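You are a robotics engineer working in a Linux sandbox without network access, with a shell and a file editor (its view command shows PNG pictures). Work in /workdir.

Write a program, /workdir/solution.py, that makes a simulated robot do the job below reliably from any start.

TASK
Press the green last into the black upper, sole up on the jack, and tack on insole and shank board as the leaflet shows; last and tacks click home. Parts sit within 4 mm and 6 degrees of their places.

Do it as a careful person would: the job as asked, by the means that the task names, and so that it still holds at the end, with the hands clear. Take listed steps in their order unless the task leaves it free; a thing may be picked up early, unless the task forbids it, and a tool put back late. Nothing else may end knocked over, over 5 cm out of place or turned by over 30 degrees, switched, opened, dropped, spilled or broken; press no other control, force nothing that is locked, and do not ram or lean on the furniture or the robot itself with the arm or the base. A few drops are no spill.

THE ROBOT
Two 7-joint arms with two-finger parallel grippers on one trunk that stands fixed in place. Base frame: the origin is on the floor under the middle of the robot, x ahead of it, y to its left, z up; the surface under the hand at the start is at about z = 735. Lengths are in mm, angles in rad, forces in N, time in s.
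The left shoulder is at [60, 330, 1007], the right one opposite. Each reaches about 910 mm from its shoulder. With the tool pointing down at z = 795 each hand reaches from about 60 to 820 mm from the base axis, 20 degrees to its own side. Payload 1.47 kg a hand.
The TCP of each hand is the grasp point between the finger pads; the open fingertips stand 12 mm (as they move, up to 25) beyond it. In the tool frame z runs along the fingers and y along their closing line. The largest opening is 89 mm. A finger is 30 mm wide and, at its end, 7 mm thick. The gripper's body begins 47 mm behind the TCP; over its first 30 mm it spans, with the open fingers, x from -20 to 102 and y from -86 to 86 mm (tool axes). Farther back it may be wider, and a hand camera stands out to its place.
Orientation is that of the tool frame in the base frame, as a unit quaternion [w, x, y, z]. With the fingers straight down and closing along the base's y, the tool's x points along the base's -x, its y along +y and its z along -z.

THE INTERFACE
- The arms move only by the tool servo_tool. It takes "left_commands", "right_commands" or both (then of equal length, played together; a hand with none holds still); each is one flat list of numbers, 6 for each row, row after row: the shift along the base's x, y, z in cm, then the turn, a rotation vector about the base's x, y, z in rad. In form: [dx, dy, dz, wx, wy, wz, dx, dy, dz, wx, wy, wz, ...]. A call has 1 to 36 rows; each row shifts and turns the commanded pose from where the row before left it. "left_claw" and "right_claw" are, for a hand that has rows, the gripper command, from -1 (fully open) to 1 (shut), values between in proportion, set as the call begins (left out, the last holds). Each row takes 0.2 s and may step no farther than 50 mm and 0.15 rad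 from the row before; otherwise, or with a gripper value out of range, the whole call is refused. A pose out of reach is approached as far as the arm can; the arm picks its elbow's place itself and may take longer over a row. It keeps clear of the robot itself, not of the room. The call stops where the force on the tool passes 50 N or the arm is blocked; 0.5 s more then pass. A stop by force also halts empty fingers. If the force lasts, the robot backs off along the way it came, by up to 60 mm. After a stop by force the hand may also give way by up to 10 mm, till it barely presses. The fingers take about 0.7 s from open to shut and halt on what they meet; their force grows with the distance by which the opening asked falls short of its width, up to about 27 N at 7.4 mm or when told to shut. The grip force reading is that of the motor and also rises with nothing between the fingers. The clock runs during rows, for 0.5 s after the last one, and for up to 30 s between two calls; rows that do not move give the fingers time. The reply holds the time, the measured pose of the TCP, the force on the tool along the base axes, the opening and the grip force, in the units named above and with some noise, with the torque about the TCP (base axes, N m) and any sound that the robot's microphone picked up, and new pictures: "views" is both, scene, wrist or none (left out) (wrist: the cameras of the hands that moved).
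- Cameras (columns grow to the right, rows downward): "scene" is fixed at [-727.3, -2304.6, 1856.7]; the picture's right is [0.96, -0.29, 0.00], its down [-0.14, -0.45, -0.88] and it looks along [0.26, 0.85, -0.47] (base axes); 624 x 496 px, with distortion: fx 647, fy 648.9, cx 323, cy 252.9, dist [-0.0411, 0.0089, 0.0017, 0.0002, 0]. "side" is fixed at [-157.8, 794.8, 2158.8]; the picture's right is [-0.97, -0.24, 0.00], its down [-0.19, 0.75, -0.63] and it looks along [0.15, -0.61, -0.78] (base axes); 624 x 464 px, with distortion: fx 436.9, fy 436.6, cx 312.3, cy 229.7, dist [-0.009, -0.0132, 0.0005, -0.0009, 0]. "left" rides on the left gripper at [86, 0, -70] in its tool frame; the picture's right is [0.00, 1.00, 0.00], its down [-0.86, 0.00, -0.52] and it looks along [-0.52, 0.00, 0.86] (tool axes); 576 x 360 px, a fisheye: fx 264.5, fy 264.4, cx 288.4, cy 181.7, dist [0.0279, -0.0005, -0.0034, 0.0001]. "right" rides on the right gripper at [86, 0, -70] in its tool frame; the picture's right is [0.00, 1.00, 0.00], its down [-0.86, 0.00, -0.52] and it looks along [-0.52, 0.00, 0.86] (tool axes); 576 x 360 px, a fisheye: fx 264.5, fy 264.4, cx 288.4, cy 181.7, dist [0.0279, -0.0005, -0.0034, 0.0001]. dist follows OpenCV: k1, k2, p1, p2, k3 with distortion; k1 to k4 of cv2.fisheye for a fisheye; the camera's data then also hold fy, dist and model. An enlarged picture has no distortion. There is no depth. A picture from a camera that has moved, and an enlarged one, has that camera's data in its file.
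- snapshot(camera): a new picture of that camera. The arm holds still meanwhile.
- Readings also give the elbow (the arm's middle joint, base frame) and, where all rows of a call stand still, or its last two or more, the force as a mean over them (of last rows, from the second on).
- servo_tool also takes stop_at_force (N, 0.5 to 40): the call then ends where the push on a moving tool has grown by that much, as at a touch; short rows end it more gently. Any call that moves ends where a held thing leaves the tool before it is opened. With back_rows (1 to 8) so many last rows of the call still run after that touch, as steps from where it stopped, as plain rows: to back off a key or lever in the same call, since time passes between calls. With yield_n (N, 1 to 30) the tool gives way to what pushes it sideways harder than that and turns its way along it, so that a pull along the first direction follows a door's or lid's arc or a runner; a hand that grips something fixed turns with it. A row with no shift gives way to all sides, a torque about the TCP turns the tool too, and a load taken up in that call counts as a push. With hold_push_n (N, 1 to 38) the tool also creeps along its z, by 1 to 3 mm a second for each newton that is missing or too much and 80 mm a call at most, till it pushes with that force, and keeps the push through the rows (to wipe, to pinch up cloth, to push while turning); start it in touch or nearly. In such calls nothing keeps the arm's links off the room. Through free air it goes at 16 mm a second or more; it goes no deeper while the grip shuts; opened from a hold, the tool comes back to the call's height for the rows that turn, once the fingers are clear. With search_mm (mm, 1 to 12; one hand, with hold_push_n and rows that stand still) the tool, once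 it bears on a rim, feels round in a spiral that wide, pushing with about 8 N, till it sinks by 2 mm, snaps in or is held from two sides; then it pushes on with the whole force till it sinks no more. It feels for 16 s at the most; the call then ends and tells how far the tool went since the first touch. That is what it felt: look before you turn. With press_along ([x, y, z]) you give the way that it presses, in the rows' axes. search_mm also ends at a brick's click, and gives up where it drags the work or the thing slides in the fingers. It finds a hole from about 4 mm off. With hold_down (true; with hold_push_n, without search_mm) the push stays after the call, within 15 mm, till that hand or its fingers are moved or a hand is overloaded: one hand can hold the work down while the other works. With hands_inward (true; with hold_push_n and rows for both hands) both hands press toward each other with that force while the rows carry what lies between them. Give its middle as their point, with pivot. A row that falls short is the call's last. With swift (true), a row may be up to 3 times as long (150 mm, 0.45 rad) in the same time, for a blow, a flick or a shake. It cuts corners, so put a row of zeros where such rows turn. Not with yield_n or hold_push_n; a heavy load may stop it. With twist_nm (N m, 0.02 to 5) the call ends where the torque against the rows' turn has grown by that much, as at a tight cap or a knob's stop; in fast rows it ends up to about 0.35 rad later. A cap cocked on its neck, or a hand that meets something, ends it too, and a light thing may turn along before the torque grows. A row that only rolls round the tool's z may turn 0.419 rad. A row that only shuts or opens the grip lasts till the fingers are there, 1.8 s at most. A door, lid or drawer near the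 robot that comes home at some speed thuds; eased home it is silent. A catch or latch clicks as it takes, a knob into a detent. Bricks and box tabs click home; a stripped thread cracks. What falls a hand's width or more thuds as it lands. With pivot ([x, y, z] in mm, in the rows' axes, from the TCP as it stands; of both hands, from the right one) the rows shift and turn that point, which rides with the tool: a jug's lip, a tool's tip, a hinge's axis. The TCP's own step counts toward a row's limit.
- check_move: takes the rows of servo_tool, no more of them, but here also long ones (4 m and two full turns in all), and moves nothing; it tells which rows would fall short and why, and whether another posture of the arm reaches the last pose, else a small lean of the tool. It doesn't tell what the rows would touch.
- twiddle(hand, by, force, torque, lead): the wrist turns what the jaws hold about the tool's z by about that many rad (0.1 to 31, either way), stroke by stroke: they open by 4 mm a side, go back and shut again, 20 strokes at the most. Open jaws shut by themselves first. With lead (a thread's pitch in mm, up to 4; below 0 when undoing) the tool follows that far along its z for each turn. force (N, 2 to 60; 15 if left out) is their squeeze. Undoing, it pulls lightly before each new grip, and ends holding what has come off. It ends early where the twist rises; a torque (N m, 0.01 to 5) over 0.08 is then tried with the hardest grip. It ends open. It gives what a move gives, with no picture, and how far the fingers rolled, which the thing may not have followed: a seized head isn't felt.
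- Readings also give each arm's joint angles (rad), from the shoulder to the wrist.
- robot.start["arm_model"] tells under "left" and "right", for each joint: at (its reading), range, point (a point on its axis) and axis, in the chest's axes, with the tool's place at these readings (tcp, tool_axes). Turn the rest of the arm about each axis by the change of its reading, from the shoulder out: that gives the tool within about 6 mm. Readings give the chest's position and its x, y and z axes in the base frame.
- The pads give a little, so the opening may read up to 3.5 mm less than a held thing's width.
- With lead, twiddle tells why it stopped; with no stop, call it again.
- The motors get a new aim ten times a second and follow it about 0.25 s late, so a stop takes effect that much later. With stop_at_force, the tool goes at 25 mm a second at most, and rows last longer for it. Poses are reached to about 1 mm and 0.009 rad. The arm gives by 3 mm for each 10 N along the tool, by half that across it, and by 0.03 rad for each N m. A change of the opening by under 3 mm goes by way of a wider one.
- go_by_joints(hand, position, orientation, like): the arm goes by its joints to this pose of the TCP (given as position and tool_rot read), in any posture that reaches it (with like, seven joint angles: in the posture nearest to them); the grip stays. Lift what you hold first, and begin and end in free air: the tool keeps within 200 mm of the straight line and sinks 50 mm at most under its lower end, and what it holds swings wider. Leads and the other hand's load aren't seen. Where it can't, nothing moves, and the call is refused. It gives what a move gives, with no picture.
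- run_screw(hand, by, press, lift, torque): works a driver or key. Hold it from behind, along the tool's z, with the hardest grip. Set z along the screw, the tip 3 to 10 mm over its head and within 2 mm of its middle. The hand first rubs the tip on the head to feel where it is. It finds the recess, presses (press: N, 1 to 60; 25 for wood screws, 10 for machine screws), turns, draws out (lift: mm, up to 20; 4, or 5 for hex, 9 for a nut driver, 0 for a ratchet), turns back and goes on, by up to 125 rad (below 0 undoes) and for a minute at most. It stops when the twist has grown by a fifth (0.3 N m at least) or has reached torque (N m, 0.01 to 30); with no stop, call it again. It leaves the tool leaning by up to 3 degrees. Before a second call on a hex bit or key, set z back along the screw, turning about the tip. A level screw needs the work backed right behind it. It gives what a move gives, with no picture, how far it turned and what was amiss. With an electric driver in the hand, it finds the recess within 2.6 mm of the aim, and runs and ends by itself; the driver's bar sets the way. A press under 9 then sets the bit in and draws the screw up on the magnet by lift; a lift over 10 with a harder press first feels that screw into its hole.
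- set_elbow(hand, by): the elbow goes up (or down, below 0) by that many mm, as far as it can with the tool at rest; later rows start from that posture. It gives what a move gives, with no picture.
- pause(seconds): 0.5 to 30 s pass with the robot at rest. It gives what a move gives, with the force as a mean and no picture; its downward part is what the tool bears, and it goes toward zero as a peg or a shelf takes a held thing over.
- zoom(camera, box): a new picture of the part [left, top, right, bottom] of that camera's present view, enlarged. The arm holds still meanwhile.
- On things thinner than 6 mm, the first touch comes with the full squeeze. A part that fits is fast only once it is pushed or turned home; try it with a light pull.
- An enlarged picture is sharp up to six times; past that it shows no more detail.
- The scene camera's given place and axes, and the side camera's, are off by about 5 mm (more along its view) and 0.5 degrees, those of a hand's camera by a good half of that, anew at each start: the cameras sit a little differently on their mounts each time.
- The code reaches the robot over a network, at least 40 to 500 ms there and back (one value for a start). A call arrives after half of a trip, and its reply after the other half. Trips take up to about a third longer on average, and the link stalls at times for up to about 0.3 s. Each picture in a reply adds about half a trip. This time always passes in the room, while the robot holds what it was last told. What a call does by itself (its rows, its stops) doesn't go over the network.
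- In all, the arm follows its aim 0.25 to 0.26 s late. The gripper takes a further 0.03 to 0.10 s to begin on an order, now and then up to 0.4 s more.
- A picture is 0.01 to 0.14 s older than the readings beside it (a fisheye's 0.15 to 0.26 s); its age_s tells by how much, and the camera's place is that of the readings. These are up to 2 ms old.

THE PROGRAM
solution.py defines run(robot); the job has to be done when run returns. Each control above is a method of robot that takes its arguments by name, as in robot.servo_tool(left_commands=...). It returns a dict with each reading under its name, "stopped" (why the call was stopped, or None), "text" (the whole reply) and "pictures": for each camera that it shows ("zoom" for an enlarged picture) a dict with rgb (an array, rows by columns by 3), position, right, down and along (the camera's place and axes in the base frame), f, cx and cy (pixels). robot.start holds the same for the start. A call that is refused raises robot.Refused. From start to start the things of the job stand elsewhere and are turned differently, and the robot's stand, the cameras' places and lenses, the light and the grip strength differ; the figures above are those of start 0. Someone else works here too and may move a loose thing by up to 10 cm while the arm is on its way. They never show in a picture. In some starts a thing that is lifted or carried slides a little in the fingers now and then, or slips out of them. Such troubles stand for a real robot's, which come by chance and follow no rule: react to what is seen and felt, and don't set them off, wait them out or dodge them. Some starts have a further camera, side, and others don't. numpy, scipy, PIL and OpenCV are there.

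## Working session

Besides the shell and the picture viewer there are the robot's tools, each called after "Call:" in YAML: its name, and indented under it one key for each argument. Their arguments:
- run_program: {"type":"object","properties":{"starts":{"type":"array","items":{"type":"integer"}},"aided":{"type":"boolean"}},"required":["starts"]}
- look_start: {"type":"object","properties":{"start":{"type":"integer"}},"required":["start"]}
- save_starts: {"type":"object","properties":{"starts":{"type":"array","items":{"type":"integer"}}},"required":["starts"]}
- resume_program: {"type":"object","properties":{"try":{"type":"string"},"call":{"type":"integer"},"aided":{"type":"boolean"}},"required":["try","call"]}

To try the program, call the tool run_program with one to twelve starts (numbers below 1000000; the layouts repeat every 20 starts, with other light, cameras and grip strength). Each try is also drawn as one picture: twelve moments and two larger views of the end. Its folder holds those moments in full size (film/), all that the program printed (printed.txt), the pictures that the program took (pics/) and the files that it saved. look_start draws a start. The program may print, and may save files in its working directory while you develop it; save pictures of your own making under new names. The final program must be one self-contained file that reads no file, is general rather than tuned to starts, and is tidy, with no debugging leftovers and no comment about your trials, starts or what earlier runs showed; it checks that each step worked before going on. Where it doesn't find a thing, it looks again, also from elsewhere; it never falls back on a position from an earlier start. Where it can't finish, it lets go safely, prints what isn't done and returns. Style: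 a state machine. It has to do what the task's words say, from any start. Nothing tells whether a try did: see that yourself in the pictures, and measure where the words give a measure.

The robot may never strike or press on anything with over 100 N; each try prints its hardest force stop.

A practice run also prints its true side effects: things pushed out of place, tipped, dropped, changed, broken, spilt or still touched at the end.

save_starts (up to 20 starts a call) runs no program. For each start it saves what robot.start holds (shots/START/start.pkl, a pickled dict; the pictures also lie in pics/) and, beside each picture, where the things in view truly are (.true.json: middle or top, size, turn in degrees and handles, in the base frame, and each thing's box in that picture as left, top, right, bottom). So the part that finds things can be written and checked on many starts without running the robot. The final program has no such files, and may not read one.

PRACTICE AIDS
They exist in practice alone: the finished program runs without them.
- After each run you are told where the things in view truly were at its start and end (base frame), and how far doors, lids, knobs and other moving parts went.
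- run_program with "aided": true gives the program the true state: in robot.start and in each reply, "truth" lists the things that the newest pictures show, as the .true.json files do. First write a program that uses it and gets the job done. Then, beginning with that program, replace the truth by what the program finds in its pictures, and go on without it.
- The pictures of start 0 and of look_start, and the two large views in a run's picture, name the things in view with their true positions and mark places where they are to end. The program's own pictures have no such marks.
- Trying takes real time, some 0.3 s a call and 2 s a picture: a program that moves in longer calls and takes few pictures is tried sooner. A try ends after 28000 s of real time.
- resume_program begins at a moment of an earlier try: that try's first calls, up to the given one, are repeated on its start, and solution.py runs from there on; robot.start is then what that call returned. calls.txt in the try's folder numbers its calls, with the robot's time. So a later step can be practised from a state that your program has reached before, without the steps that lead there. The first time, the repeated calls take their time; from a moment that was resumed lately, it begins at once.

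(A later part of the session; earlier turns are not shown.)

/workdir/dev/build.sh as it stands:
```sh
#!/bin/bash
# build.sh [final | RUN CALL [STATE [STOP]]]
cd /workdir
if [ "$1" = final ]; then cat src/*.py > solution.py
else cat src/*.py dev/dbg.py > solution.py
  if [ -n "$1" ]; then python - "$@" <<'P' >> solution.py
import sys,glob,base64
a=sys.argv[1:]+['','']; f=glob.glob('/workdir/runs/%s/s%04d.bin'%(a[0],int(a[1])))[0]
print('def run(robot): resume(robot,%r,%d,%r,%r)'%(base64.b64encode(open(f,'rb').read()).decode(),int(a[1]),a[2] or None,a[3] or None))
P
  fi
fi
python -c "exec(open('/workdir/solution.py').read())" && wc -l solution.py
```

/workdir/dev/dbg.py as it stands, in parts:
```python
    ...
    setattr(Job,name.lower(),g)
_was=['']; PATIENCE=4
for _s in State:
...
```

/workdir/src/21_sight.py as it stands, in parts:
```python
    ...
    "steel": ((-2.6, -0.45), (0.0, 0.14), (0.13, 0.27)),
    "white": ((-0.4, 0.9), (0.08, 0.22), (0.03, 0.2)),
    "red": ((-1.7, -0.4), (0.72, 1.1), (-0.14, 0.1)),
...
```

```bash
cd /workdir && sed -i 's/"white": ((-0.4, 0.9)/"white": ((-0.6, 0.9)/' src/21_sight.py; grep -h "tight goal" runs/032*/log.txt | awk '{print $4,$5}' | sort | uniq -c; sed -n '/PICK_SHEET insole/,/done: shank/p' runs/032_start26/log.txt | cut -c1-150; echo; sed -n '/PICK_SHEET insole/,/done: shank/p' runs/032_start30/log.txt | cut -c1-150
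```

```text
      1 1 PICK_SHEET
248 t565 PICK_SHEET insole
   [255] fit_holes n6 [400.  -30.2 751.5] r[ 0.   0.1 -0. ] miss [0.1 0.1 0.1 0.1 0.2 0.2]
   [265] take right [346.6 -28.9 769.1] gap 54.7 asked 47.8
   truth punched insole [400.0, -30.0, 750.0] 0.0 0
267 t601 LAY_SHEET insole
   [274] fit_holes n5 [408.6  99.6 879.4] r[ 0.3 -0.  -3. ] miss [0.  0.2 0.1 0.1 0.5]
   [282] fit_holes n5 [410.5 104.5 866.7] r[ 0.5  0.  -0.3] miss [0.1 0.2 0.1 0.3 0.2]
285 t616 CHECK_SHEET insole
   [292] fit_holes n6 [410.1 106.2 862.7] r[ 0.  -0.3 -0.7] miss [0.2 0.1 0.  0.1 0.1 0. ]
   truth punched insole [411.0, 106.0, 861.0] -1.0 0
>> CHECK_SHEET: the insole lies 2.5 mm off
292 t627 RECOVER insole
292 t627 PICK_SHEET insole
   [320] fit_holes n6 [410.3 106.  862.4] r[ 0.   0.  -0.7] miss [0.1 0.2 0.  0.1 0.1 0.1]
   [327] take right [358.4 107.8 882.1] gap 54.2 asked 47.8
   [329] stopped in row 1 (right hand): the held thing left the tool; the commanded pose is now the measured one
   truth punched insole [411.0, 106.0, 861.0] -1.0 0
>> PICK_SHEET: the right arm did not get where it should (stopped in row 1 (right hand): the held thing left the tool; the commanded pose is now the m
329 t697 RECOVER insole
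331 t700 PICK_SHEET insole
   [359] fit_holes n6 [409.9 117.2 862.6] r[-0.   0.1  3.8] miss [0.1 0.1 0.1 0.1 0.  0.1]
   [367] take right [357.1 115.2 881.7] gap 54.2 asked 47.8
   truth punched insole [410.0, 117.0, 861.0] 4.0 0
369 t766 LAY_SHEET insole
   [376] fit_holes n5 [410.7 100.3 879.3] r[ 0.2 -0.6 -3. ] miss [0.1 0.4 0.2 0.3 0.3]
   [383] fit_holes n5 [410.8 104.1 865.9] r[-0.  -0.1 -0.5] miss [0.2 0.3 0.2 0.3 0.2]
386 t780 CHECK_SHEET insole
   [393] fit_holes n6 [410.4 104.  862.3] r[ 0.  -0.1 -0.8] miss [0.1 0.5 0.1 0.1 0.1 0.2]
>> done: insole
   truth punched insole [411.0, 104.0, 861.0] -1.0 0
393 t791 PICK_SHEET shank board
   [400] fit_holes n4 [ 395.1 -120.2  751.8] r[-0.   0.3  0. ] miss [0.  0.1 0.  0.1]
   [410] take right [ 342.3 -120.3  769.4] gap 44.5 asked 39.0
   truth shank board [345.0, -120.0, 750.0] 0.0 0
412 t829 LAY_SHEET shank board
   [419] fit_holes n4 [403.6 104.3 878.3] r[-0.4  2.4 -0.8] miss [0.  0.2 0.2 0.2]
   [425] fit_holes n4 [411.1 104.3 869.3] r[ 0.2 -0.1 -0.4] miss [0.  0.2 0.2 0.1]
428 t844 CHECK_SHEET shank board
   [435] fit_holes n4 [410.7 104.4 865.4] r[ 0.  -0.1 -0.5] miss [0.  0.1 0.1 0.2]
>> done: shank board

253 t572 PICK_SHEET insole
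   [261] fit_holes n6 [449.9 -29.6 751.6] r[ 0.   0.  -0.1] miss [0.1 0.  0.  0.  0.1 0.1]
   [270] take right [396.8 -28.2 768.3] gap 54.6 asked 47.8
   truth punched insole [450.0, -30.0, 750.0] 0.0 0
272 t610 LAY_SHEET insole
   [273] stopped in row 1 (right hand): the held thing left the tool; the commanded pose is now the measured one
>> LAY_SHEET: the right arm was stopped on its way (stopped in row 1 (right hand): the held thing left the tool; the commanded pose is now the measure
273 t611 RECOVER insole
274 t612 PICK_SHEET insole
   [302] fit_holes n6 [425.7 -31.4 752.2] r[-0.  -0.  -6.3] miss [0.1 0.5 0.1 0.1 0.  0.2]
   [312] take right [373.9 -23.6 771.3] gap 54.0 asked 47.8
   truth punched insole [426.0, -32.0, 750.0] -6.0 0
314 t681 LAY_SHEET insole
   [321] fit_holes n5 [462.2 102.6 878.7] r[ 0.1  0.2 -3. ] miss [0.1 0.1 0.2 0.3 0.2]
   [327] fit_holes n5 [461.1 106.4 866.4] r[0.2 0.3 0.6] miss [0.1 0.1 0.2 0.3 0.1]
330 t695 CHECK_SHEET insole
   [337] fit_holes n6 [461.  105.6 862.3] r[0.1 0.2 0.4] miss [0.1 0.1 0.1 0.1 0.1 0.2]
>> done: insole
   truth punched insole [461.0, 105.0, 861.0] 0.0 0
337 t706 PICK_SHEET shank board
   [345] fit_holes n4 [ 445.3 -114.7  751.9] r[-0.  -0.1 -2.5] miss [0.2 0.1 0.1 0.1]
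   [354] take right [ 392.4 -112.5  770.6] gap 44.4 asked 39.0
   [355] stopped in row 3 (right hand): the held thing left the tool; the commanded pose is now the measured one
   truth shank board [396.0, -113.0, 750.0] -2.0 0
>> PICK_SHEET: the right arm did not get where it should (stopped in row 3 (right hand): the held thing left the tool; the commanded pose is now the m
355 t742 RECOVER shank board
357 t745 PICK_SHEET shank board
   [385] fit_holes n4 [ 442.  -114.3  751.4] r[ 0.   0.  -1.4] miss [0.1 0.1 0.1 0.1]
   [395] take right [ 389.4 -112.3  770.4] gap 44.1 asked 39.0
   [396] stopped in row 3 (right hand): the held thing left the tool; the commanded pose is now the measured one
   truth shank board [392.0, -113.0, 750.0] -1.0 0
>> PICK_SHEET: the right arm did not get where it should (stopped in row 3 (right hand): the held thing left the tool; the commanded pose is now the m
396 t809 RECOVER shank board
398 t812 PICK_SHEET shank board
   [426] fit_holes n4 [ 438.5 -114.7  751.8] r[ 0.   0.1 -2. ] miss [0.1 0.1 0.1 0.1]
   [436] take right [ 385.7 -112.3  770.8] gap 44.1 asked 39.0
   truth shank board [389.0, -113.0, 750.0] -2.0 0
438 t870 LAY_SHEET shank board
   [445] fit_holes n4 [459.6 105.9 881. ] r[-0.2  0.5  0.4] miss [0.1 0.1 0.  0. ]
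   [452] fit_holes n4 [461.4 106.3 870.3] r[0.  0.  0.4] miss [0.1 0.1 0.1 0.1]
   [457] fit_holes n4 [460.5 105.7 870.2] r[0.  0.  0.4] miss [0.1 0.  0.1 0. ]
460 t887 CHECK_SHEET shank board
   [467] fit_holes n4 [460.9 106.  865.2] r[ 0.1  0.3 -0.3] miss [0.  0.1 0.  0.1]
>> done: shank board
```

```bash
cd /workdir && sed -i 's/PATIENCE=4/PATIENCE=6/' dev/dbg.py; dev/build.sh
```

```text
2230 solution.py
```

Call:
run_program:
  starts: [31,45,47,87,91,95,100,104,112,113,114,119]
  aided: true

```text
start 31: the program ran to its end; ended at 1207 s after 586 calls; force stops 1, the hardest at 50 N; side effects: none; picture: runs/036_start31/film.png
truly, at the start (base frame, mm): moulded upper middle [543.0, 143.0, 773.0], turned -2.0 degrees; punched insole middle [540.0, -125.0, 750.0], turned -2.0 degrees; shank board middle [482.0, -213.0, 750.0], turned -2.0 degrees; tack-holed last middle [531.0, 267.0, 777.0], turned -4.0 degrees; insole tack middle [433.0, -294.0, 741.0], turned 95.0 degrees; insole tack middle [625.0, -276.0, 741.0], turned -166.0 degrees; insole tack middle [654.0, -283.0, 741.0], turned 52.0 degrees; steel shank strip middle [460.0, -388.0, 750.0], turned 0.0 degrees; tack block middle [530.0, -300.0, 746.0], turned -90.0 degrees; chestnut lift middle [420.0, -475.0, 752.0], turned 0.0 degrees; insole rest middle [539.0, -160.0, 742.0], turned -92.0 degrees; ribbed heel tip middle [498.0, -475.0, 753.0], turned -90.0 degrees; cork filler middle [585.0, -388.0, 751.0], turned 0.0 degrees; tan lift middle [574.0, -475.0, 752.0], turned 0.0 degrees; soling parts board middle [535.0, -490.0, 742.0], turned -90.0 degrees
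truly, at the end (base frame, mm): moulded upper middle [559.0, 6.0, 820.0], turned 1.0 degrees; punched insole middle [561.0, 7.0, 861.0], turned 1.0 degrees; shank board middle [511.0, 7.0, 864.0], turned 1.0 degrees; tack-holed last middle [559.0, 6.0, 817.0], turned 1.0 degrees; insole tack middle [560.0, 7.0, 866.0], turned 166.0 degrees; insole tack middle [635.0, 8.0, 863.0], turned 96.0 degrees; insole tack middle [465.0, 5.0, 866.0], turned 173.0 degrees; steel shank strip middle [460.0, -388.0, 750.0], turned 0.0 degrees; chestnut lift middle [420.0, -475.0, 752.0], turned 0.0 degrees; ribbed heel tip middle [498.0, -475.0, 753.0], turned -90.0 degrees; tack block middle [530.0, -300.0, 746.0], turned -90.0 degrees; cork filler middle [585.0, -388.0, 751.0], turned 0.0 degrees; soling parts board middle [535.0, -490.0, 742.0], turned -90.0 degrees; tan lift middle [574.0, -475.0, 752.0], turned 0.0 degrees; left-foot leather outsole middle [535.0, -579.0, 751.0], turned 0.0 degrees; insole rest middle [539.0, -160.0, 742.0], turned -92.0 degrees
[89] PICK_SHOE: the left hand did not get hold of the upper
[149] SEAT_SHOE: the right arm was stopped on its way (stopped in row 9 (right hand): the held thing left the tool; the commanded pose is now the measured one)
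[455] DRIVE_TACK: the pin or its hole cannot be made out
[577] 4 of 4 clicks heard, 3 tacks seen in their places

start 45: the program ran to its end; ended at 1575 s after 684 calls; force stops 0; side effects: none; picture: runs/036_start45/film.png
truly, at the start (base frame, mm): moulded upper middle [498.0, 289.0, 773.0], turned 4.0 degrees; punched insole middle [500.0, 20.0, 750.0], turned 0.0 degrees; shank board middle [445.0, -70.0, 750.0], turned 0.0 degrees; tack-holed last middle [451.0, 416.0, 777.0], turned -2.0 degrees; insole tack middle [331.0, 73.0, 741.0], turned -45.0 degrees; insole tack middle [460.0, -149.0, 757.0], turned 92.0 degrees; insole tack middle [557.0, 91.0, 745.0], turned -40.0 degrees; tack block middle [460.0, -149.0, 746.0], turned -88.0 degrees; steel shank strip middle [410.0, -238.0, 750.0], turned 0.0 degrees; insole rest middle [500.0, -15.0, 742.0], turned -90.0 degrees; cork filler middle [535.0, -238.0, 751.0], turned 0.0 degrees; chestnut lift middle [370.0, -325.0, 752.0], turned 0.0 degrees; ribbed heel tip middle [448.0, -325.0, 753.0], turned -90.0 degrees
truly, at the end (base frame, mm): moulded upper middle [508.0, 156.0, 820.0], turned 0.0 degrees; punched insole middle [509.0, 155.0, 861.0], turned 0.0 degrees; shank board middle [459.0, 156.0, 864.0], turned -1.0 degrees; tack-holed last middle [508.0, 155.0, 817.0], turned 0.0 degrees; insole tack middle [415.0, 155.0, 866.0], turned 0.0 degrees; insole tack middle [585.0, 156.0, 863.0], turned 161.0 degrees; insole tack middle [510.0, 156.0, 866.0], turned -140.0 degrees; chestnut lift middle [370.0, -325.0, 752.0], turned 0.0 degrees; ribbed heel tip middle [448.0, -325.0, 753.0], turned -90.0 degrees; left-foot leather outsole middle [485.0, -430.0,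 751.0], turned 0.0 degrees; steel shank strip middle [410.0, -238.0, 750.0], turned 0.0 degrees; soling parts board middle [485.0, -340.0, 742.0], turned -90.0 degrees; tan lift middle [524.0, -325.0, 752.0], turned 0.0 degrees; cork filler middle [535.0, -238.0, 751.0], turned 0.0 degrees; dark lift middle [602.0, -325.0, 752.0], turned 0.0 degrees; tack block middle [462.0, -150.0, 746.0], turned -87.0 degrees
[111] PICK_SHOE: the left arm did not get where it should (stopped in row 8 (left hand): the held thing left the tool; the commanded pose is now the measured one)
[269] PICK_SHEET: the right arm did not get where it should (stopped in row 7 (right hand): the held thing left the tool; the commanded pose is now the measured one)
[309] PICK_SHEET: the right arm did not get where it should (stopped in row 7 (right hand): the held thing left the tool; the commanded pose is now the measured one)
[391] PICK_SHEET: the right arm did not get where it should (stopped in row 3 (right hand): the held thing left the tool; the commanded pose is now the measured one)
[560] DRIVE_TACK: the hand cannot get over the hole
[586] PICK_TACK: the fingers met something on their way to the tack
[684] 4 of 4 clicks heard, 3 tacks seen in their places

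start 47: the program ran to its end; ended at 1112 s after 572 calls; force stops 0; side effects: none; picture: runs/036_start47/film.png
truly, at the start (base frame, mm): moulded upper middle [477.0, 331.0, 773.0], turned 2.0 degrees; punched insole middle [488.0, 71.0, 750.0], turned 0.0 degrees; shank board middle [433.0, -18.0, 750.0], turned 0.0 degrees; tack-holed last middle [423.0, 459.0, 777.0], turned 3.0 degrees; insole tack middle [335.0, -92.0, 741.0], turned -134.0 degrees; insole tack middle [425.0, -130.0, 741.0], turned -76.0 degrees; insole tack middle [607.0, -112.0, 741.0], turned -146.0 degrees; cork filler middle [485.0, -188.0, 751.0], turned 0.0 degrees; tack block middle [430.0, -100.0, 746.0], turned -90.0 degrees; steel shank strip middle [360.0, -188.0, 750.0], turned 0.0 degrees; ribbed heel tip middle [398.0, -275.0, 753.0], turned -90.0 degrees; tan lift middle [474.0, -275.0, 752.0], turned 0.0 degrees; soling parts board middle [435.0, -290.0, 742.0], turned -90.0 degrees; dark lift middle [552.0, -275.0, 752.0], turned 0.0 degrees; chestnut lift middle [320.0, -275.0, 752.0], turned 0.0 degrees; insole rest middle [488.0, 37.0, 742.0], turned -90.0 degrees
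truly, at the end (base frame, mm): moulded upper middle [458.0, 206.0, 820.0], turned 1.0 degrees; punched insole middle [459.0, 206.0, 861.0], turned 0.0 degrees; shank board middle [409.0, 207.0, 864.0], turned 0.0 degrees; tack-holed last middle [458.0, 206.0, 817.0], turned 0.0 degrees; insole tack middle [535.0, 206.0, 863.0], turned -179.0 degrees; insole tack middle [365.0, 206.0, 866.0], turned -156.0 degrees; insole tack middle [460.0, 206.0, 866.0], turned -180.0 degrees; left-foot leather outsole middle [436.0, -380.0, 751.0], turned 0.0 degrees; ribbed heel tip middle [400.0, -275.0, 753.0], turned -90.0 degrees; chestnut lift middle [322.0, -274.0, 752.0], turned 0.0 degrees; soling parts board middle [437.0, -290.0, 742.0], turned -90.0 degrees; tan lift middle [476.0, -275.0, 752.0], turned 0.0 degrees; steel shank strip middle [362.0, -187.0, 750.0], turned 0.0 degrees; dark lift middle [553.0, -275.0, 752.0], turned 0.0 degrees; cork filler middle [487.0, -188.0, 751.0], turned 0.0 degrees; sole clamp bar middle [298.0, -595.0, 745.0], turned -90.0 degrees
[140] PICK_SHOE: the left arm did not get where it should (stopped in row 8 (left hand): the held thing left the tool; the commanded pose is now the measured one)
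[260] PICK_SHEET: the right arm did not get where it should (stopped in row 7 (right hand): the held thing left the tool; the commanded pose is now the measured one)
[572] 4 of 4 clicks heard, 3 tacks seen in their places

start 87: the program ran to its end; ended at 996 s after 453 calls; force stops 0; side effects: none; picture: runs/036_start87/film.png
truly, at the start (base frame, mm): moulded upper middle [477.0, 331.0, 773.0], turned 2.0 degrees; punched insole middle [488.0, 71.0, 750.0], turned 0.0 degrees; shank board middle [433.0, -19.0, 750.0], turned 0.0 degrees; tack-holed last middle [423.0, 459.0, 777.0], turned 3.0 degrees; insole tack middle [335.0, -92.0, 741.0], turned -134.0 degrees; insole tack middle [425.0, -130.0, 741.0], turned -76.0 degrees; insole tack middle [607.0, -112.0, 741.0], turned -146.0 degrees; tack block middle [430.0, -100.0, 746.0], turned -90.0 degrees; cork filler middle [485.0, -188.0, 751.0], turned 0.0 degrees; steel shank strip middle [360.0, -188.0, 750.0], turned 0.0 degrees; insole rest middle [488.0, 36.0, 742.0], turned -90.0 degrees; tan lift middle [474.0, -275.0, 752.0], turned 0.0 degrees; ribbed heel tip middle [398.0, -275.0, 753.0], turned -90.0 degrees; dark lift middle [552.0, -275.0, 752.0], turned 0.0 degrees; soling parts board middle [435.0, -290.0, 742.0], turned -90.0 degrees; chestnut lift middle [320.0, -275.0, 752.0], turned 0.0 degrees
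truly, at the end (base frame, mm): moulded upper middle [460.0, 206.0, 820.0], turned 0.0 degrees; punched insole middle [461.0, 206.0, 861.0], turned 1.0 degrees; shank board middle [411.0, 205.0, 864.0], turned 1.0 degrees; tack-holed last middle [460.0, 206.0, 817.0], turned 0.0 degrees; insole tack middle [536.0, 206.0, 863.0], turned 179.0 degrees; insole tack middle [366.0, 205.0, 866.0], turned -170.0 degrees; insole tack middle [461.0, 206.0, 866.0], turned -179.0 degrees; left-foot leather outsole middle [435.0, -380.0, 751.0], turned 0.0 degrees; ribbed heel tip middle [397.0, -275.0, 753.0], turned -90.0 degrees; chestnut lift middle [320.0, -275.0, 752.0], turned 0.0 degrees; soling parts board middle [435.0, -290.0, 742.0], turned -90.0 degrees; tan lift middle [473.0, -275.0, 752.0], turned 0.0 degrees; steel shank strip middle [359.0, -188.0, 750.0], turned 0.0 degrees; dark lift middle [551.0, -275.0, 752.0], turned 0.0 degrees; cork filler middle [484.0, -188.0, 751.0], turned 0.0 degrees; sole clamp bar middle [298.0, -595.0, 745.0], turned -90.0 degrees
[83] PICK_SHOE: the upper has been moved
[453] 4 of 4 clicks heard, 3 tacks seen in their places

start 91: the program ran to its end; ended at 834 s after 433 calls; force stops 0; side effects: none; picture: runs/036_start91/film.png
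truly, at the start (base frame, mm): moulded upper middle [543.0, 143.0, 773.0], turned -2.0 degrees; punched insole middle [540.0, -125.0, 750.0], turned -2.0 degrees; shank board middle [482.0, -213.0, 750.0], turned -2.0 degrees; tack-holed last middle [531.0, 267.0, 777.0], turned -4.0 degrees; insole tack middle [433.0, -294.0, 741.0], turned 95.0 degrees; insole tack middle [625.0, -276.0, 741.0], turned -166.0 degrees; insole tack middle [654.0, -283.0, 741.0], turned 52.0 degrees; tack block middle [530.0, -300.0, 746.0], turned -90.0 degrees; steel shank strip middle [460.0, -388.0, 750.0], turned 0.0 degrees; insole rest middle [539.0, -160.0, 742.0], turned -92.0 degrees; chestnut lift middle [420.0, -475.0, 752.0], turned 0.0 degrees; cork filler middle [585.0, -388.0, 751.0], turned 0.0 degrees; ribbed heel tip middle [498.0, -475.0, 753.0], turned -90.0 degrees; tan lift middle [574.0, -475.0, 752.0], turned 0.0 degrees; soling parts board middle [535.0, -490.0, 742.0], turned -90.0 degrees
truly, at the end (base frame, mm): moulded upper middle [559.0, 6.0, 820.0], turned 1.0 degrees; punched insole middle [559.0, 6.0, 861.0], turned 1.0 degrees; shank board middle [509.0, 5.0, 864.0], turned 1.0 degrees; tack-holed last middle [559.0, 6.0, 817.0], turned 1.0 degrees; insole tack middle [560.0, 6.0, 866.0], turned -170.0 degrees; insole tack middle [465.0, 5.0, 866.0], turned 118.0 degrees; insole tack middle [635.0, 7.0, 863.0], turned 173.0 degrees; steel shank strip middle [460.0, -388.0, 750.0], turned 0.0 degrees; chestnut lift middle [420.0, -475.0, 752.0], turned 0.0 degrees; ribbed heel tip middle [498.0, -475.0, 753.0], turned -90.0 degrees; tack block middle [530.0, -300.0, 746.0], turned -90.0 degrees; cork filler middle [585.0, -388.0, 751.0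], turned 0.0 degrees; soling parts board middle [535.0, -490.0, 742.0], turned -90.0 degrees; tan lift middle [574.0, -475.0, 752.0], turned 0.0 degrees; left-foot leather outsole middle [535.0, -579.0, 751.0], turned 0.0 degrees; insole rest middle [539.0, -160.0, 742.0], turned -92.0 degrees
[433] 4 of 4 clicks heard, 3 tacks seen in their places

start 95: the program ran to its end; ended at 995 s after 521 calls; force stops 0; side effects: none; picture: runs/036_start95/film.png
truly, at the start (base frame, mm): moulded upper middle [523.0, 190.0, 773.0], turned 4.0 degrees; punched insole middle [450.0, -80.0, 750.0], turned 0.0 degrees; shank board middle [395.0, -170.0, 750.0], turned 0.0 degrees; tack-holed last middle [454.0, 316.0, 777.0], turned -2.0 degrees; insole tack middle [312.0, 15.0, 747.0], turned -101.0 degrees; insole tack middle [318.0, -227.0, 741.0], turned 94.0 degrees; insole tack middle [634.0, -212.0, 741.0], turned 85.0 degrees; tack block middle [430.0, -250.0, 746.0], turned -90.0 degrees; steel shank strip middle [360.0, -338.0, 750.0], turned 0.0 degrees; insole rest middle [450.0, -115.0, 742.0], turned -90.0 degrees; cork filler middle [485.0, -338.0, 751.0], turned 0.0 degrees; ribbed heel tip middle [398.0, -425.0, 753.0], turned -90.0 degrees; tan lift middle [474.0, -425.0, 752.0], turned 0.0 degrees; chestnut lift middle [320.0, -425.0, 752.0], turned 0.0 degrees; soling parts board middle [435.0, -440.0, 742.0], turned -90.0 degrees; dark lift middle [552.0, -425.0, 752.0], turned 0.0 degrees
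truly, at the end (base frame, mm): moulded upper middle [459.0, 55.0, 820.0], turned 0.0 degrees; punched insole middle [460.0, 55.0, 861.0], turned 1.0 degrees; shank board middle [410.0, 55.0, 864.0], turned 1.0 degrees; tack-holed last middle [459.0, 55.0, 817.0], turned 0.0 degrees; insole tack middle [365.0, 55.0, 866.0], turned 13.0 degrees; insole tack middle [460.0, 55.0, 866.0], turned -179.0 degrees; insole tack middle [535.0, 56.0, 863.0], turned -179.0 degrees; steel shank strip middle [360.0, -338.0, 750.0], turned 0.0 degrees; ribbed heel tip middle [398.0, -425.0, 753.0], turned -90.0 degrees; chestnut lift middle [320.0, -425.0, 752.0], turned 0.0 degrees; tan lift middle [474.0, -425.0, 752.0], turned 0.0 degrees; soling parts board middle [435.0, -440.0, 742.0], turned -90.0 degrees; cork filler middle [485.0, -338.0, 751.0], turned 0.0 degrees; tack block middle [430.0, -250.0, 746.0], turned -90.0 degrees; left-foot leather outsole middle [435.0, -530.0, 751.0], turned 0.0 degrees; dark lift middle [552.0, -425.0, 752.0], turned 0.0 degrees
[109] PICK_SHOE: the fingers met something on their way to the upper
[521] 4 of 4 clicks heard, 3 tacks seen in their places

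start 100: the program ran to its end; ended at 1546 s after 813 calls; force stops 0; side effects: none; picture: runs/036_start100/film.png
truly, at the start (base frame, mm): moulded upper middle [683.0, 230.0, 773.0], turned 2.0 degrees; punched insole middle [619.0, -32.0, 750.0], turned -1.0 degrees; shank board middle [563.0, -120.0, 750.0], turned -1.0 degrees; tack-holed last middle [660.0, 357.0, 777.0], turned 0.0 degrees; insole tack middle [499.0, 73.0, 741.0], turned 143.0 degrees; insole tack middle [505.0, -193.0, 741.0], turned -67.0 degrees; insole tack middle [748.0, -184.0, 741.0], turned 106.0 degrees; steel shank strip middle [560.0, -288.0, 750.0], turned 0.0 degrees; chestnut lift middle [520.0, -375.0, 752.0], turned 0.0 degrees; tack block middle [630.0, -200.0, 746.0], turned -90.0 degrees; ribbed heel tip middle [598.0, -375.0, 753.0], turned -90.0 degrees; insole rest middle [618.0, -66.0, 742.0], turned -91.0 degrees; cork filler middle [685.0, -288.0, 751.0], turned 0.0 degrees
truly, at the end (base frame, mm): moulded upper middle [660.0, 105.0, 820.0], turned 0.0 degrees; punched insole middle [661.0, 105.0, 861.0], turned 0.0 degrees; shank board middle [611.0, 106.0, 864.0], turned 0.0 degrees; tack-holed last middle [660.0, 105.0, 817.0], turned 0.0 degrees; insole tack middle [203.0, -124.0, 52.0], turned 107.0 degrees; insole tack middle [566.0, 106.0, 866.0], turned 11.0 degrees; insole tack middle [661.0, 105.0, 866.0], turned -168.0 degrees; chestnut lift middle [520.0, -375.0, 752.0], turned 0.0 degrees; steel shank strip middle [560.0, -288.0, 750.0], turned 0.0 degrees; ribbed heel tip middle [598.0, -375.0, 753.0], turned -90.0 degrees; soling parts board middle [635.0, -390.0, 742.0], turned -90.0 degrees; left-foot leather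 outsole middle [635.0, -479.0, 751.0], turned 0.0 degrees; tan lift middle [674.0, -375.0, 752.0], turned 0.0 degrees
[140] TURN_SHOE: the right arm was stopped on its way (stopped (left hand): the held thing left the tool; the commanded pose is now the measured one)
[255] TURN_SHOE: the left arm was stopped on its way (stopped in row 16 (left hand): the held thing left the tool; the commanded pose is now the measured one)
[502] MOVE_TACK: the left arm did not get where it should (stopped in row 1 (left hand): the held thing left the tool; the commanded pose is now the measured one)
[621] FIND_TACK: no loose tack is in sight
[641] FIND_TACK: no loose tack is in sight
[685] FIND_TACK: no loose tack is in sight
[705] FIND_TACK: no loose tack is in sight
[749] FIND_TACK: no loose tack is in sight
[769] FIND_TACK: no loose tack is in sight
[813] FIND_TACK: no loose tack is in sight
[813] not done: toe tack

start 104: the program ran to its end; ended at 1000 s after 472 calls; force stops 0; side effects: none; picture: runs/036_start104/film.png
truly, at the start (base frame, mm): moulded upper middle [376.0, 196.0, 773.0], turned 1.0 degrees; punched insole middle [412.0, -74.0, 750.0], turned 0.0 degrees; shank board middle [357.0, -164.0, 750.0], turned 0.0 degrees; tack-holed last middle [393.0, 319.0, 777.0], turned -6.0 degrees; insole tack middle [316.0, -264.0, 757.0], turned 90.0 degrees; insole tack middle [299.0, -220.0, 741.0], turned -85.0 degrees; insole tack middle [489.0, -234.0, 741.0], turned -122.0 degrees; cork filler middle [435.0, -338.0, 751.0], turned 0.0 degrees; tack block middle [356.0, -264.0, 746.0], turned -90.0 degrees; tan lift middle [424.0, -425.0, 752.0], turned 0.0 degrees; dark lift middle [502.0, -425.0, 752.0], turned 0.0 degrees;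 steel shank strip middle [310.0, -338.0, 750.0], turned 0.0 degrees; ribbed heel tip middle [348.0, -425.0, 753.0], turned -90.0 degrees; soling parts board middle [385.0, -440.0, 742.0], turned -90.0 degrees; insole rest middle [412.0, -109.0, 742.0], turned -90.0 degrees; chestnut lift middle [270.0, -425.0, 752.0], turned 0.0 degrees
truly, at the end (base frame, mm): moulded upper middle [409.0, 56.0, 820.0], turned 1.0 degrees; punched insole middle [411.0, 56.0, 861.0], turned 1.0 degrees; shank board middle [361.0, 56.0, 864.0], turned 1.0 degrees; tack-holed last middle [409.0, 56.0, 817.0], turned 0.0 degrees; insole tack middle [410.0, 56.0, 866.0], turned 70.0 degrees; insole tack middle [315.0, 55.0, 866.0], turned 176.0 degrees; insole tack middle [485.0, 57.0, 863.0], turned -143.0 degrees; ribbed heel tip middle [348.0, -425.0, 753.0], turned -90.0 degrees; steel shank strip middle [310.0, -338.0, 750.0], turned 0.0 degrees; tan lift middle [424.0, -425.0, 752.0], turned 0.0 degrees; cork filler middle [435.0, -338.0, 751.0], turned 0.0 degrees; chestnut lift middle [270.0, -425.0, 752.0], turned 0.0 degrees; soling parts board middle [385.0, -440.0, 742.0], turned -90.0 degrees; tack block middle [356.0, -264.0, 746.0], turned -90.0 degrees; dark lift middle [502.0, -425.0, 752.0], turned 0.0 degrees; left-foot leather outsole middle [385.0, -530.0, 751.0], turned 0.0 degrees
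[299] PICK_TACK: the right arm did not get where it should (stopped in row 1 (right hand): the held thing left the tool; the commanded pose is now the measured one)
[469] 4 of 4 clicks heard, 3 tacks seen in their places

start 112: the program ran to its end; ended at 908 s after 495 calls; force stops 0; side effects: none; picture: runs/036_start112/film.png
truly, at the start (base frame, mm): moulded upper middle [421.0, 197.0, 773.0], turned 0.0 degrees; punched insole middle [421.0, -92.0, 750.0], turned 0.0 degrees; shank board middle [366.0, -182.0, 750.0], turned 0.0 degrees; tack-holed last middle [356.0, 317.0, 777.0], turned -4.0 degrees; insole tack middle [236.0, -183.0, 741.0], turned -135.0 degrees; insole tack middle [254.0, -250.0, 741.0], turned 10.0 degrees; insole tack middle [500.0, -252.0, 741.0], turned -166.0 degrees; cork filler middle [435.0, -338.0, 751.0], turned 0.0 degrees; tack block middle [380.0, -250.0, 746.0], turned -90.0 degrees; tan lift middle [424.0, -425.0, 752.0], turned 0.0 degrees; dark lift middle [502.0, -425.0, 752.0], turned 0.0 degrees; steel shank strip middle [310.0, -338.0, 750.0], turned 0.0 degrees; ribbed heel tip middle [348.0, -425.0, 753.0], turned -90.0 degrees; soling parts board middle [385.0, -440.0, 742.0], turned -90.0 degrees; insole rest middle [421.0, -127.0, 742.0], turned -90.0 degrees; lasting leaflet middle [717.0, 86.0, 868.0], turned -89.0 degrees
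truly, at the end (base frame, mm): moulded upper middle [410.0, 56.0, 820.0], turned 1.0 degrees; punched insole middle [411.0, 56.0, 861.0], turned 1.0 degrees; shank board middle [361.0, 55.0, 864.0], turned 0.0 degrees; tack-holed last middle [410.0, 56.0, 817.0], turned 0.0 degrees; insole tack middle [486.0, 57.0, 863.0], turned 0.0 degrees; insole tack middle [316.0, 55.0, 866.0], turned -2.0 degrees; insole tack middle [411.0, 56.0, 866.0], turned 179.0 degrees; ribbed heel tip middle [348.0, -425.0, 753.0], turned -90.0 degrees; steel shank strip middle [310.0, -338.0, 750.0], turned 0.0 degrees; tan lift middle [424.0, -425.0, 752.0], turned 0.0 degrees; cork filler middle [435.0, -338.0, 751.0], turned 0.0 degrees; chestnut lift middle [270.0, -425.0, 752.0], turned 0.0 degrees; soling parts board middle [385.0, -440.0, 742.0], turned -90.0 degrees; tack block middle [380.0, -250.0, 746.0], turned -90.0 degrees; dark lift middle [502.0, -425.0, 752.0], turned 0.0 degrees; left-foot leather outsole middle [385.0, -530.0, 751.0], turned 0.0 degrees
[131] PICK_SHOE: the last has been moved
[263] CHECK_SHEET: the insole lies 2.9 mm off
[495] 4 of 4 clicks heard, 3 tacks seen in their places

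start 113: the program ran to its end; ended at 975 s after 425 calls; force stops 0; side effects: none; picture: runs/036_start113/film.png
truly, at the start (base frame, mm): moulded upper middle [413.0, 282.0, 773.0], turned 1.0 degrees; punched insole middle [409.0, 21.0, 750.0], turned 4.0 degrees; shank board middle [361.0, -72.0, 750.0], turned 4.0 degrees; tack-holed last middle [359.0, 407.0, 777.0], turned -2.0 degrees; insole tack middle [229.0, -108.0, 741.0], turned 99.0 degrees; insole tack middle [379.0, -142.0, 757.0], turned 91.0 degrees; insole tack middle [598.0, -73.0, 741.0], turned -168.0 degrees; lasting leaflet middle [679.0, 214.0, 868.0], turned -86.0 degrees; tack block middle [379.0, -142.0, 746.0], turned -89.0 degrees; insole rest middle [412.0, -13.0, 742.0], turned -86.0 degrees; cork filler middle [435.0, -238.0, 751.0], turned 0.0 degrees; steel shank strip middle [310.0, -238.0, 750.0], turned 0.0 degrees; ribbed heel tip middle [348.0, -325.0, 753.0], turned -90.0 degrees; tan lift middle [424.0, -325.0, 752.0], turned 0.0 degrees; chestnut lift middle [270.0, -325.0, 752.0], turned 0.0 degrees; dark lift middle [502.0, -325.0, 752.0], turned 0.0 degrees
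truly, at the end (base frame, mm): moulded upper middle [410.0, 155.0, 820.0], turned 0.0 degrees; punched insole middle [411.0, 155.0, 861.0], turned 0.0 degrees; shank board middle [361.0, 156.0, 864.0], turned 0.0 degrees; tack-holed last middle [410.0, 155.0, 817.0], turned 0.0 degrees; insole tack middle [486.0, 156.0, 863.0], turned -179.0 degrees; insole tack middle [411.0, 156.0, 866.0], turned 72.0 degrees; insole tack middle [316.0, 155.0, 866.0], turned 173.0 degrees; ribbed heel tip middle [348.0, -325.0, 753.0], turned -90.0 degrees; left-foot leather outsole middle [385.0, -430.0, 751.0], turned 0.0 degrees; tan lift middle [424.0, -325.0, 752.0], turned 0.0 degrees; chestnut lift middle [270.0, -325.0, 752.0], turned 0.0 degrees; soling parts board middle [385.0, -340.0, 742.0], turned -90.0 degrees; steel shank strip middle [310.0, -238.0, 750.0], turned 0.0 degrees; dark lift middle [502.0, -325.0, 752.0], turned 0.0 degrees; cork filler middle [435.0, -238.0, 751.0], turned 0.0 degrees; star nut middle [575.0, -445.0, 744.0], turned 90.0 degrees
[287] PICK_TACK: the tack has been moved
[425] 4 of 4 clicks heard, 3 tacks seen in their places

start 114: the program ran to its end; ended at 768 s after 419 calls; force stops 0; side effects: none; picture: runs/036_start114/film.png
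truly, at the start (base frame, mm): moulded upper middle [444.0, 141.0, 773.0], turned 2.0 degrees; punched insole middle [407.0, -115.0, 750.0], turned 0.0 degrees; shank board middle [352.0, -204.0, 750.0], turned 0.0 degrees; tack-holed last middle [486.0, 262.0, 777.0], turned 1.0 degrees; insole tack middle [352.0, -287.0, 741.0], turned 23.0 degrees; insole tack middle [441.0, -302.0, 757.0], turned 96.0 degrees; insole tack middle [602.0, -183.0, 741.0], turned -35.0 degrees; cork filler middle [485.0, -388.0, 751.0], turned 0.0 degrees; dark lift middle [552.0, -475.0, 752.0], turned 0.0 degrees; tan lift middle [474.0, -475.0, 752.0], turned 0.0 degrees; tack block middle [441.0, -302.0, 746.0], turned -84.0 degrees; ribbed heel tip middle [398.0, -475.0, 753.0], turned -90.0 degrees; soling parts board middle [435.0, -490.0, 742.0], turned -90.0 degrees; steel shank strip middle [360.0, -388.0, 750.0], turned 0.0 degrees; insole rest middle [407.0, -150.0, 742.0], turned -90.0 degrees; lasting leaflet middle [749.0, 85.0, 868.0], turned -93.0 degrees
truly, at the end (base frame, mm): moulded upper middle [458.0, 6.0, 820.0], turned 1.0 degrees; punched insole middle [459.0, 6.0, 861.0], turned 1.0 degrees; shank board middle [409.0, 6.0, 864.0], turned 1.0 degrees; tack-holed last middle [458.0, 6.0, 817.0], turned 1.0 degrees; insole tack middle [365.0, 4.0, 866.0], turned 82.0 degrees; insole tack middle [460.0, 6.0, 866.0], turned 77.0 degrees; insole tack middle [535.0, 7.0, 863.0], turned -179.0 degrees; steel shank strip middle [360.0, -388.0, 750.0], turned 0.0 degrees; ribbed heel tip middle [398.0, -475.0, 753.0], turned -90.0 degrees; chestnut lift middle [320.0, -475.0, 752.0], turned 0.0 degrees; cork filler middle [485.0, -388.0, 751.0], turned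 0.0 degrees; tack block middle [441.0, -303.0, 746.0], turned -84.0 degrees; tan lift middle [474.0, -475.0, 752.0], turned 0.0 degrees; soling parts board middle [435.0, -490.0, 742.0], turned -90.0 degrees; left-foot leather outsole middle [435.0, -580.0, 751.0], turned 0.0 degrees; dark lift middle [552.0, -475.0, 752.0], turned 0.0 degrees
[313] PICK_TACK: the tack has been moved
[419] 4 of 4 clicks heard, 3 tacks seen in their places

start 119: the program ran to its end; ended at 986 s after 440 calls; force stops 0; side effects: none; picture: runs/036_start119/film.png
truly, at the start (base frame, mm): moulded upper middle [404.0, 241.0, 773.0], turned 3.0 degrees; punched insole middle [400.0, -30.0, 750.0], turned 0.0 degrees; shank board middle [345.0, -120.0, 750.0], turned 0.0 degrees; tack-holed last middle [364.0, 371.0, 777.0], turned -4.0 degrees; insole tack middle [284.0, 57.0, 753.0], turned 158.0 degrees; insole tack middle [342.0, -229.0, 741.0], turned 4.0 degrees; insole tack middle [597.0, -130.0, 741.0], turned -102.0 degrees; lasting leaflet middle [690.0, 148.0, 868.0], turned -79.0 degrees; tack block middle [343.0, -192.0, 746.0], turned -89.0 degrees; insole rest middle [400.0, -65.0, 742.0], turned -90.0 degrees; cork filler middle [435.0, -288.0, 751.0], turned 0.0 degrees; steel shank strip middle [310.0, -288.0, 750.0], turned 0.0 degrees; ribbed heel tip middle [348.0, -375.0, 753.0], turned -90.0 degrees; tan lift middle [424.0, -375.0, 752.0], turned 0.0 degrees; chestnut lift middle [270.0, -375.0, 752.0], turned 0.0 degrees; dark lift middle [502.0, -375.0, 752.0], turned 0.0 degrees
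truly, at the end (base frame, mm): moulded upper middle [409.0, 105.0, 820.0], turned 0.0 degrees; punched insole middle [410.0, 105.0, 861.0], turned 0.0 degrees; shank board middle [360.0, 105.0, 864.0], turned 1.0 degrees; tack-holed last middle [409.0, 105.0, 817.0], turned 0.0 degrees; insole tack middle [410.0, 105.0, 866.0], turned -111.0 degrees; insole tack middle [485.0, 106.0, 863.0], turned -153.0 degrees; insole tack middle [315.0, 105.0, 866.0], turned 180.0 degrees; ribbed heel tip middle [348.0, -375.0, 753.0], turned -90.0 degrees; tan lift middle [424.0, -375.0, 752.0], turned 0.0 degrees; chestnut lift middle [271.0, -375.0, 752.0], turned 0.0 degrees; soling parts board middle [385.0, -390.0, 742.0], turned -90.0 degrees; left-foot leather outsole middle [385.0, -480.0, 751.0], turned 0.0 degrees; steel shank strip middle [310.0, -288.0, 750.0], turned 0.0 degrees; cork filler middle [435.0, -288.0, 751.0], turned 0.0 degrees; dark lift middle [502.0, -375.0, 752.0], turned 0.0 degrees; tack block middle [343.0, -192.0, 746.0], turned -89.0 degrees
[437] 4 of 4 clicks heard, 3 tacks seen in their places
```

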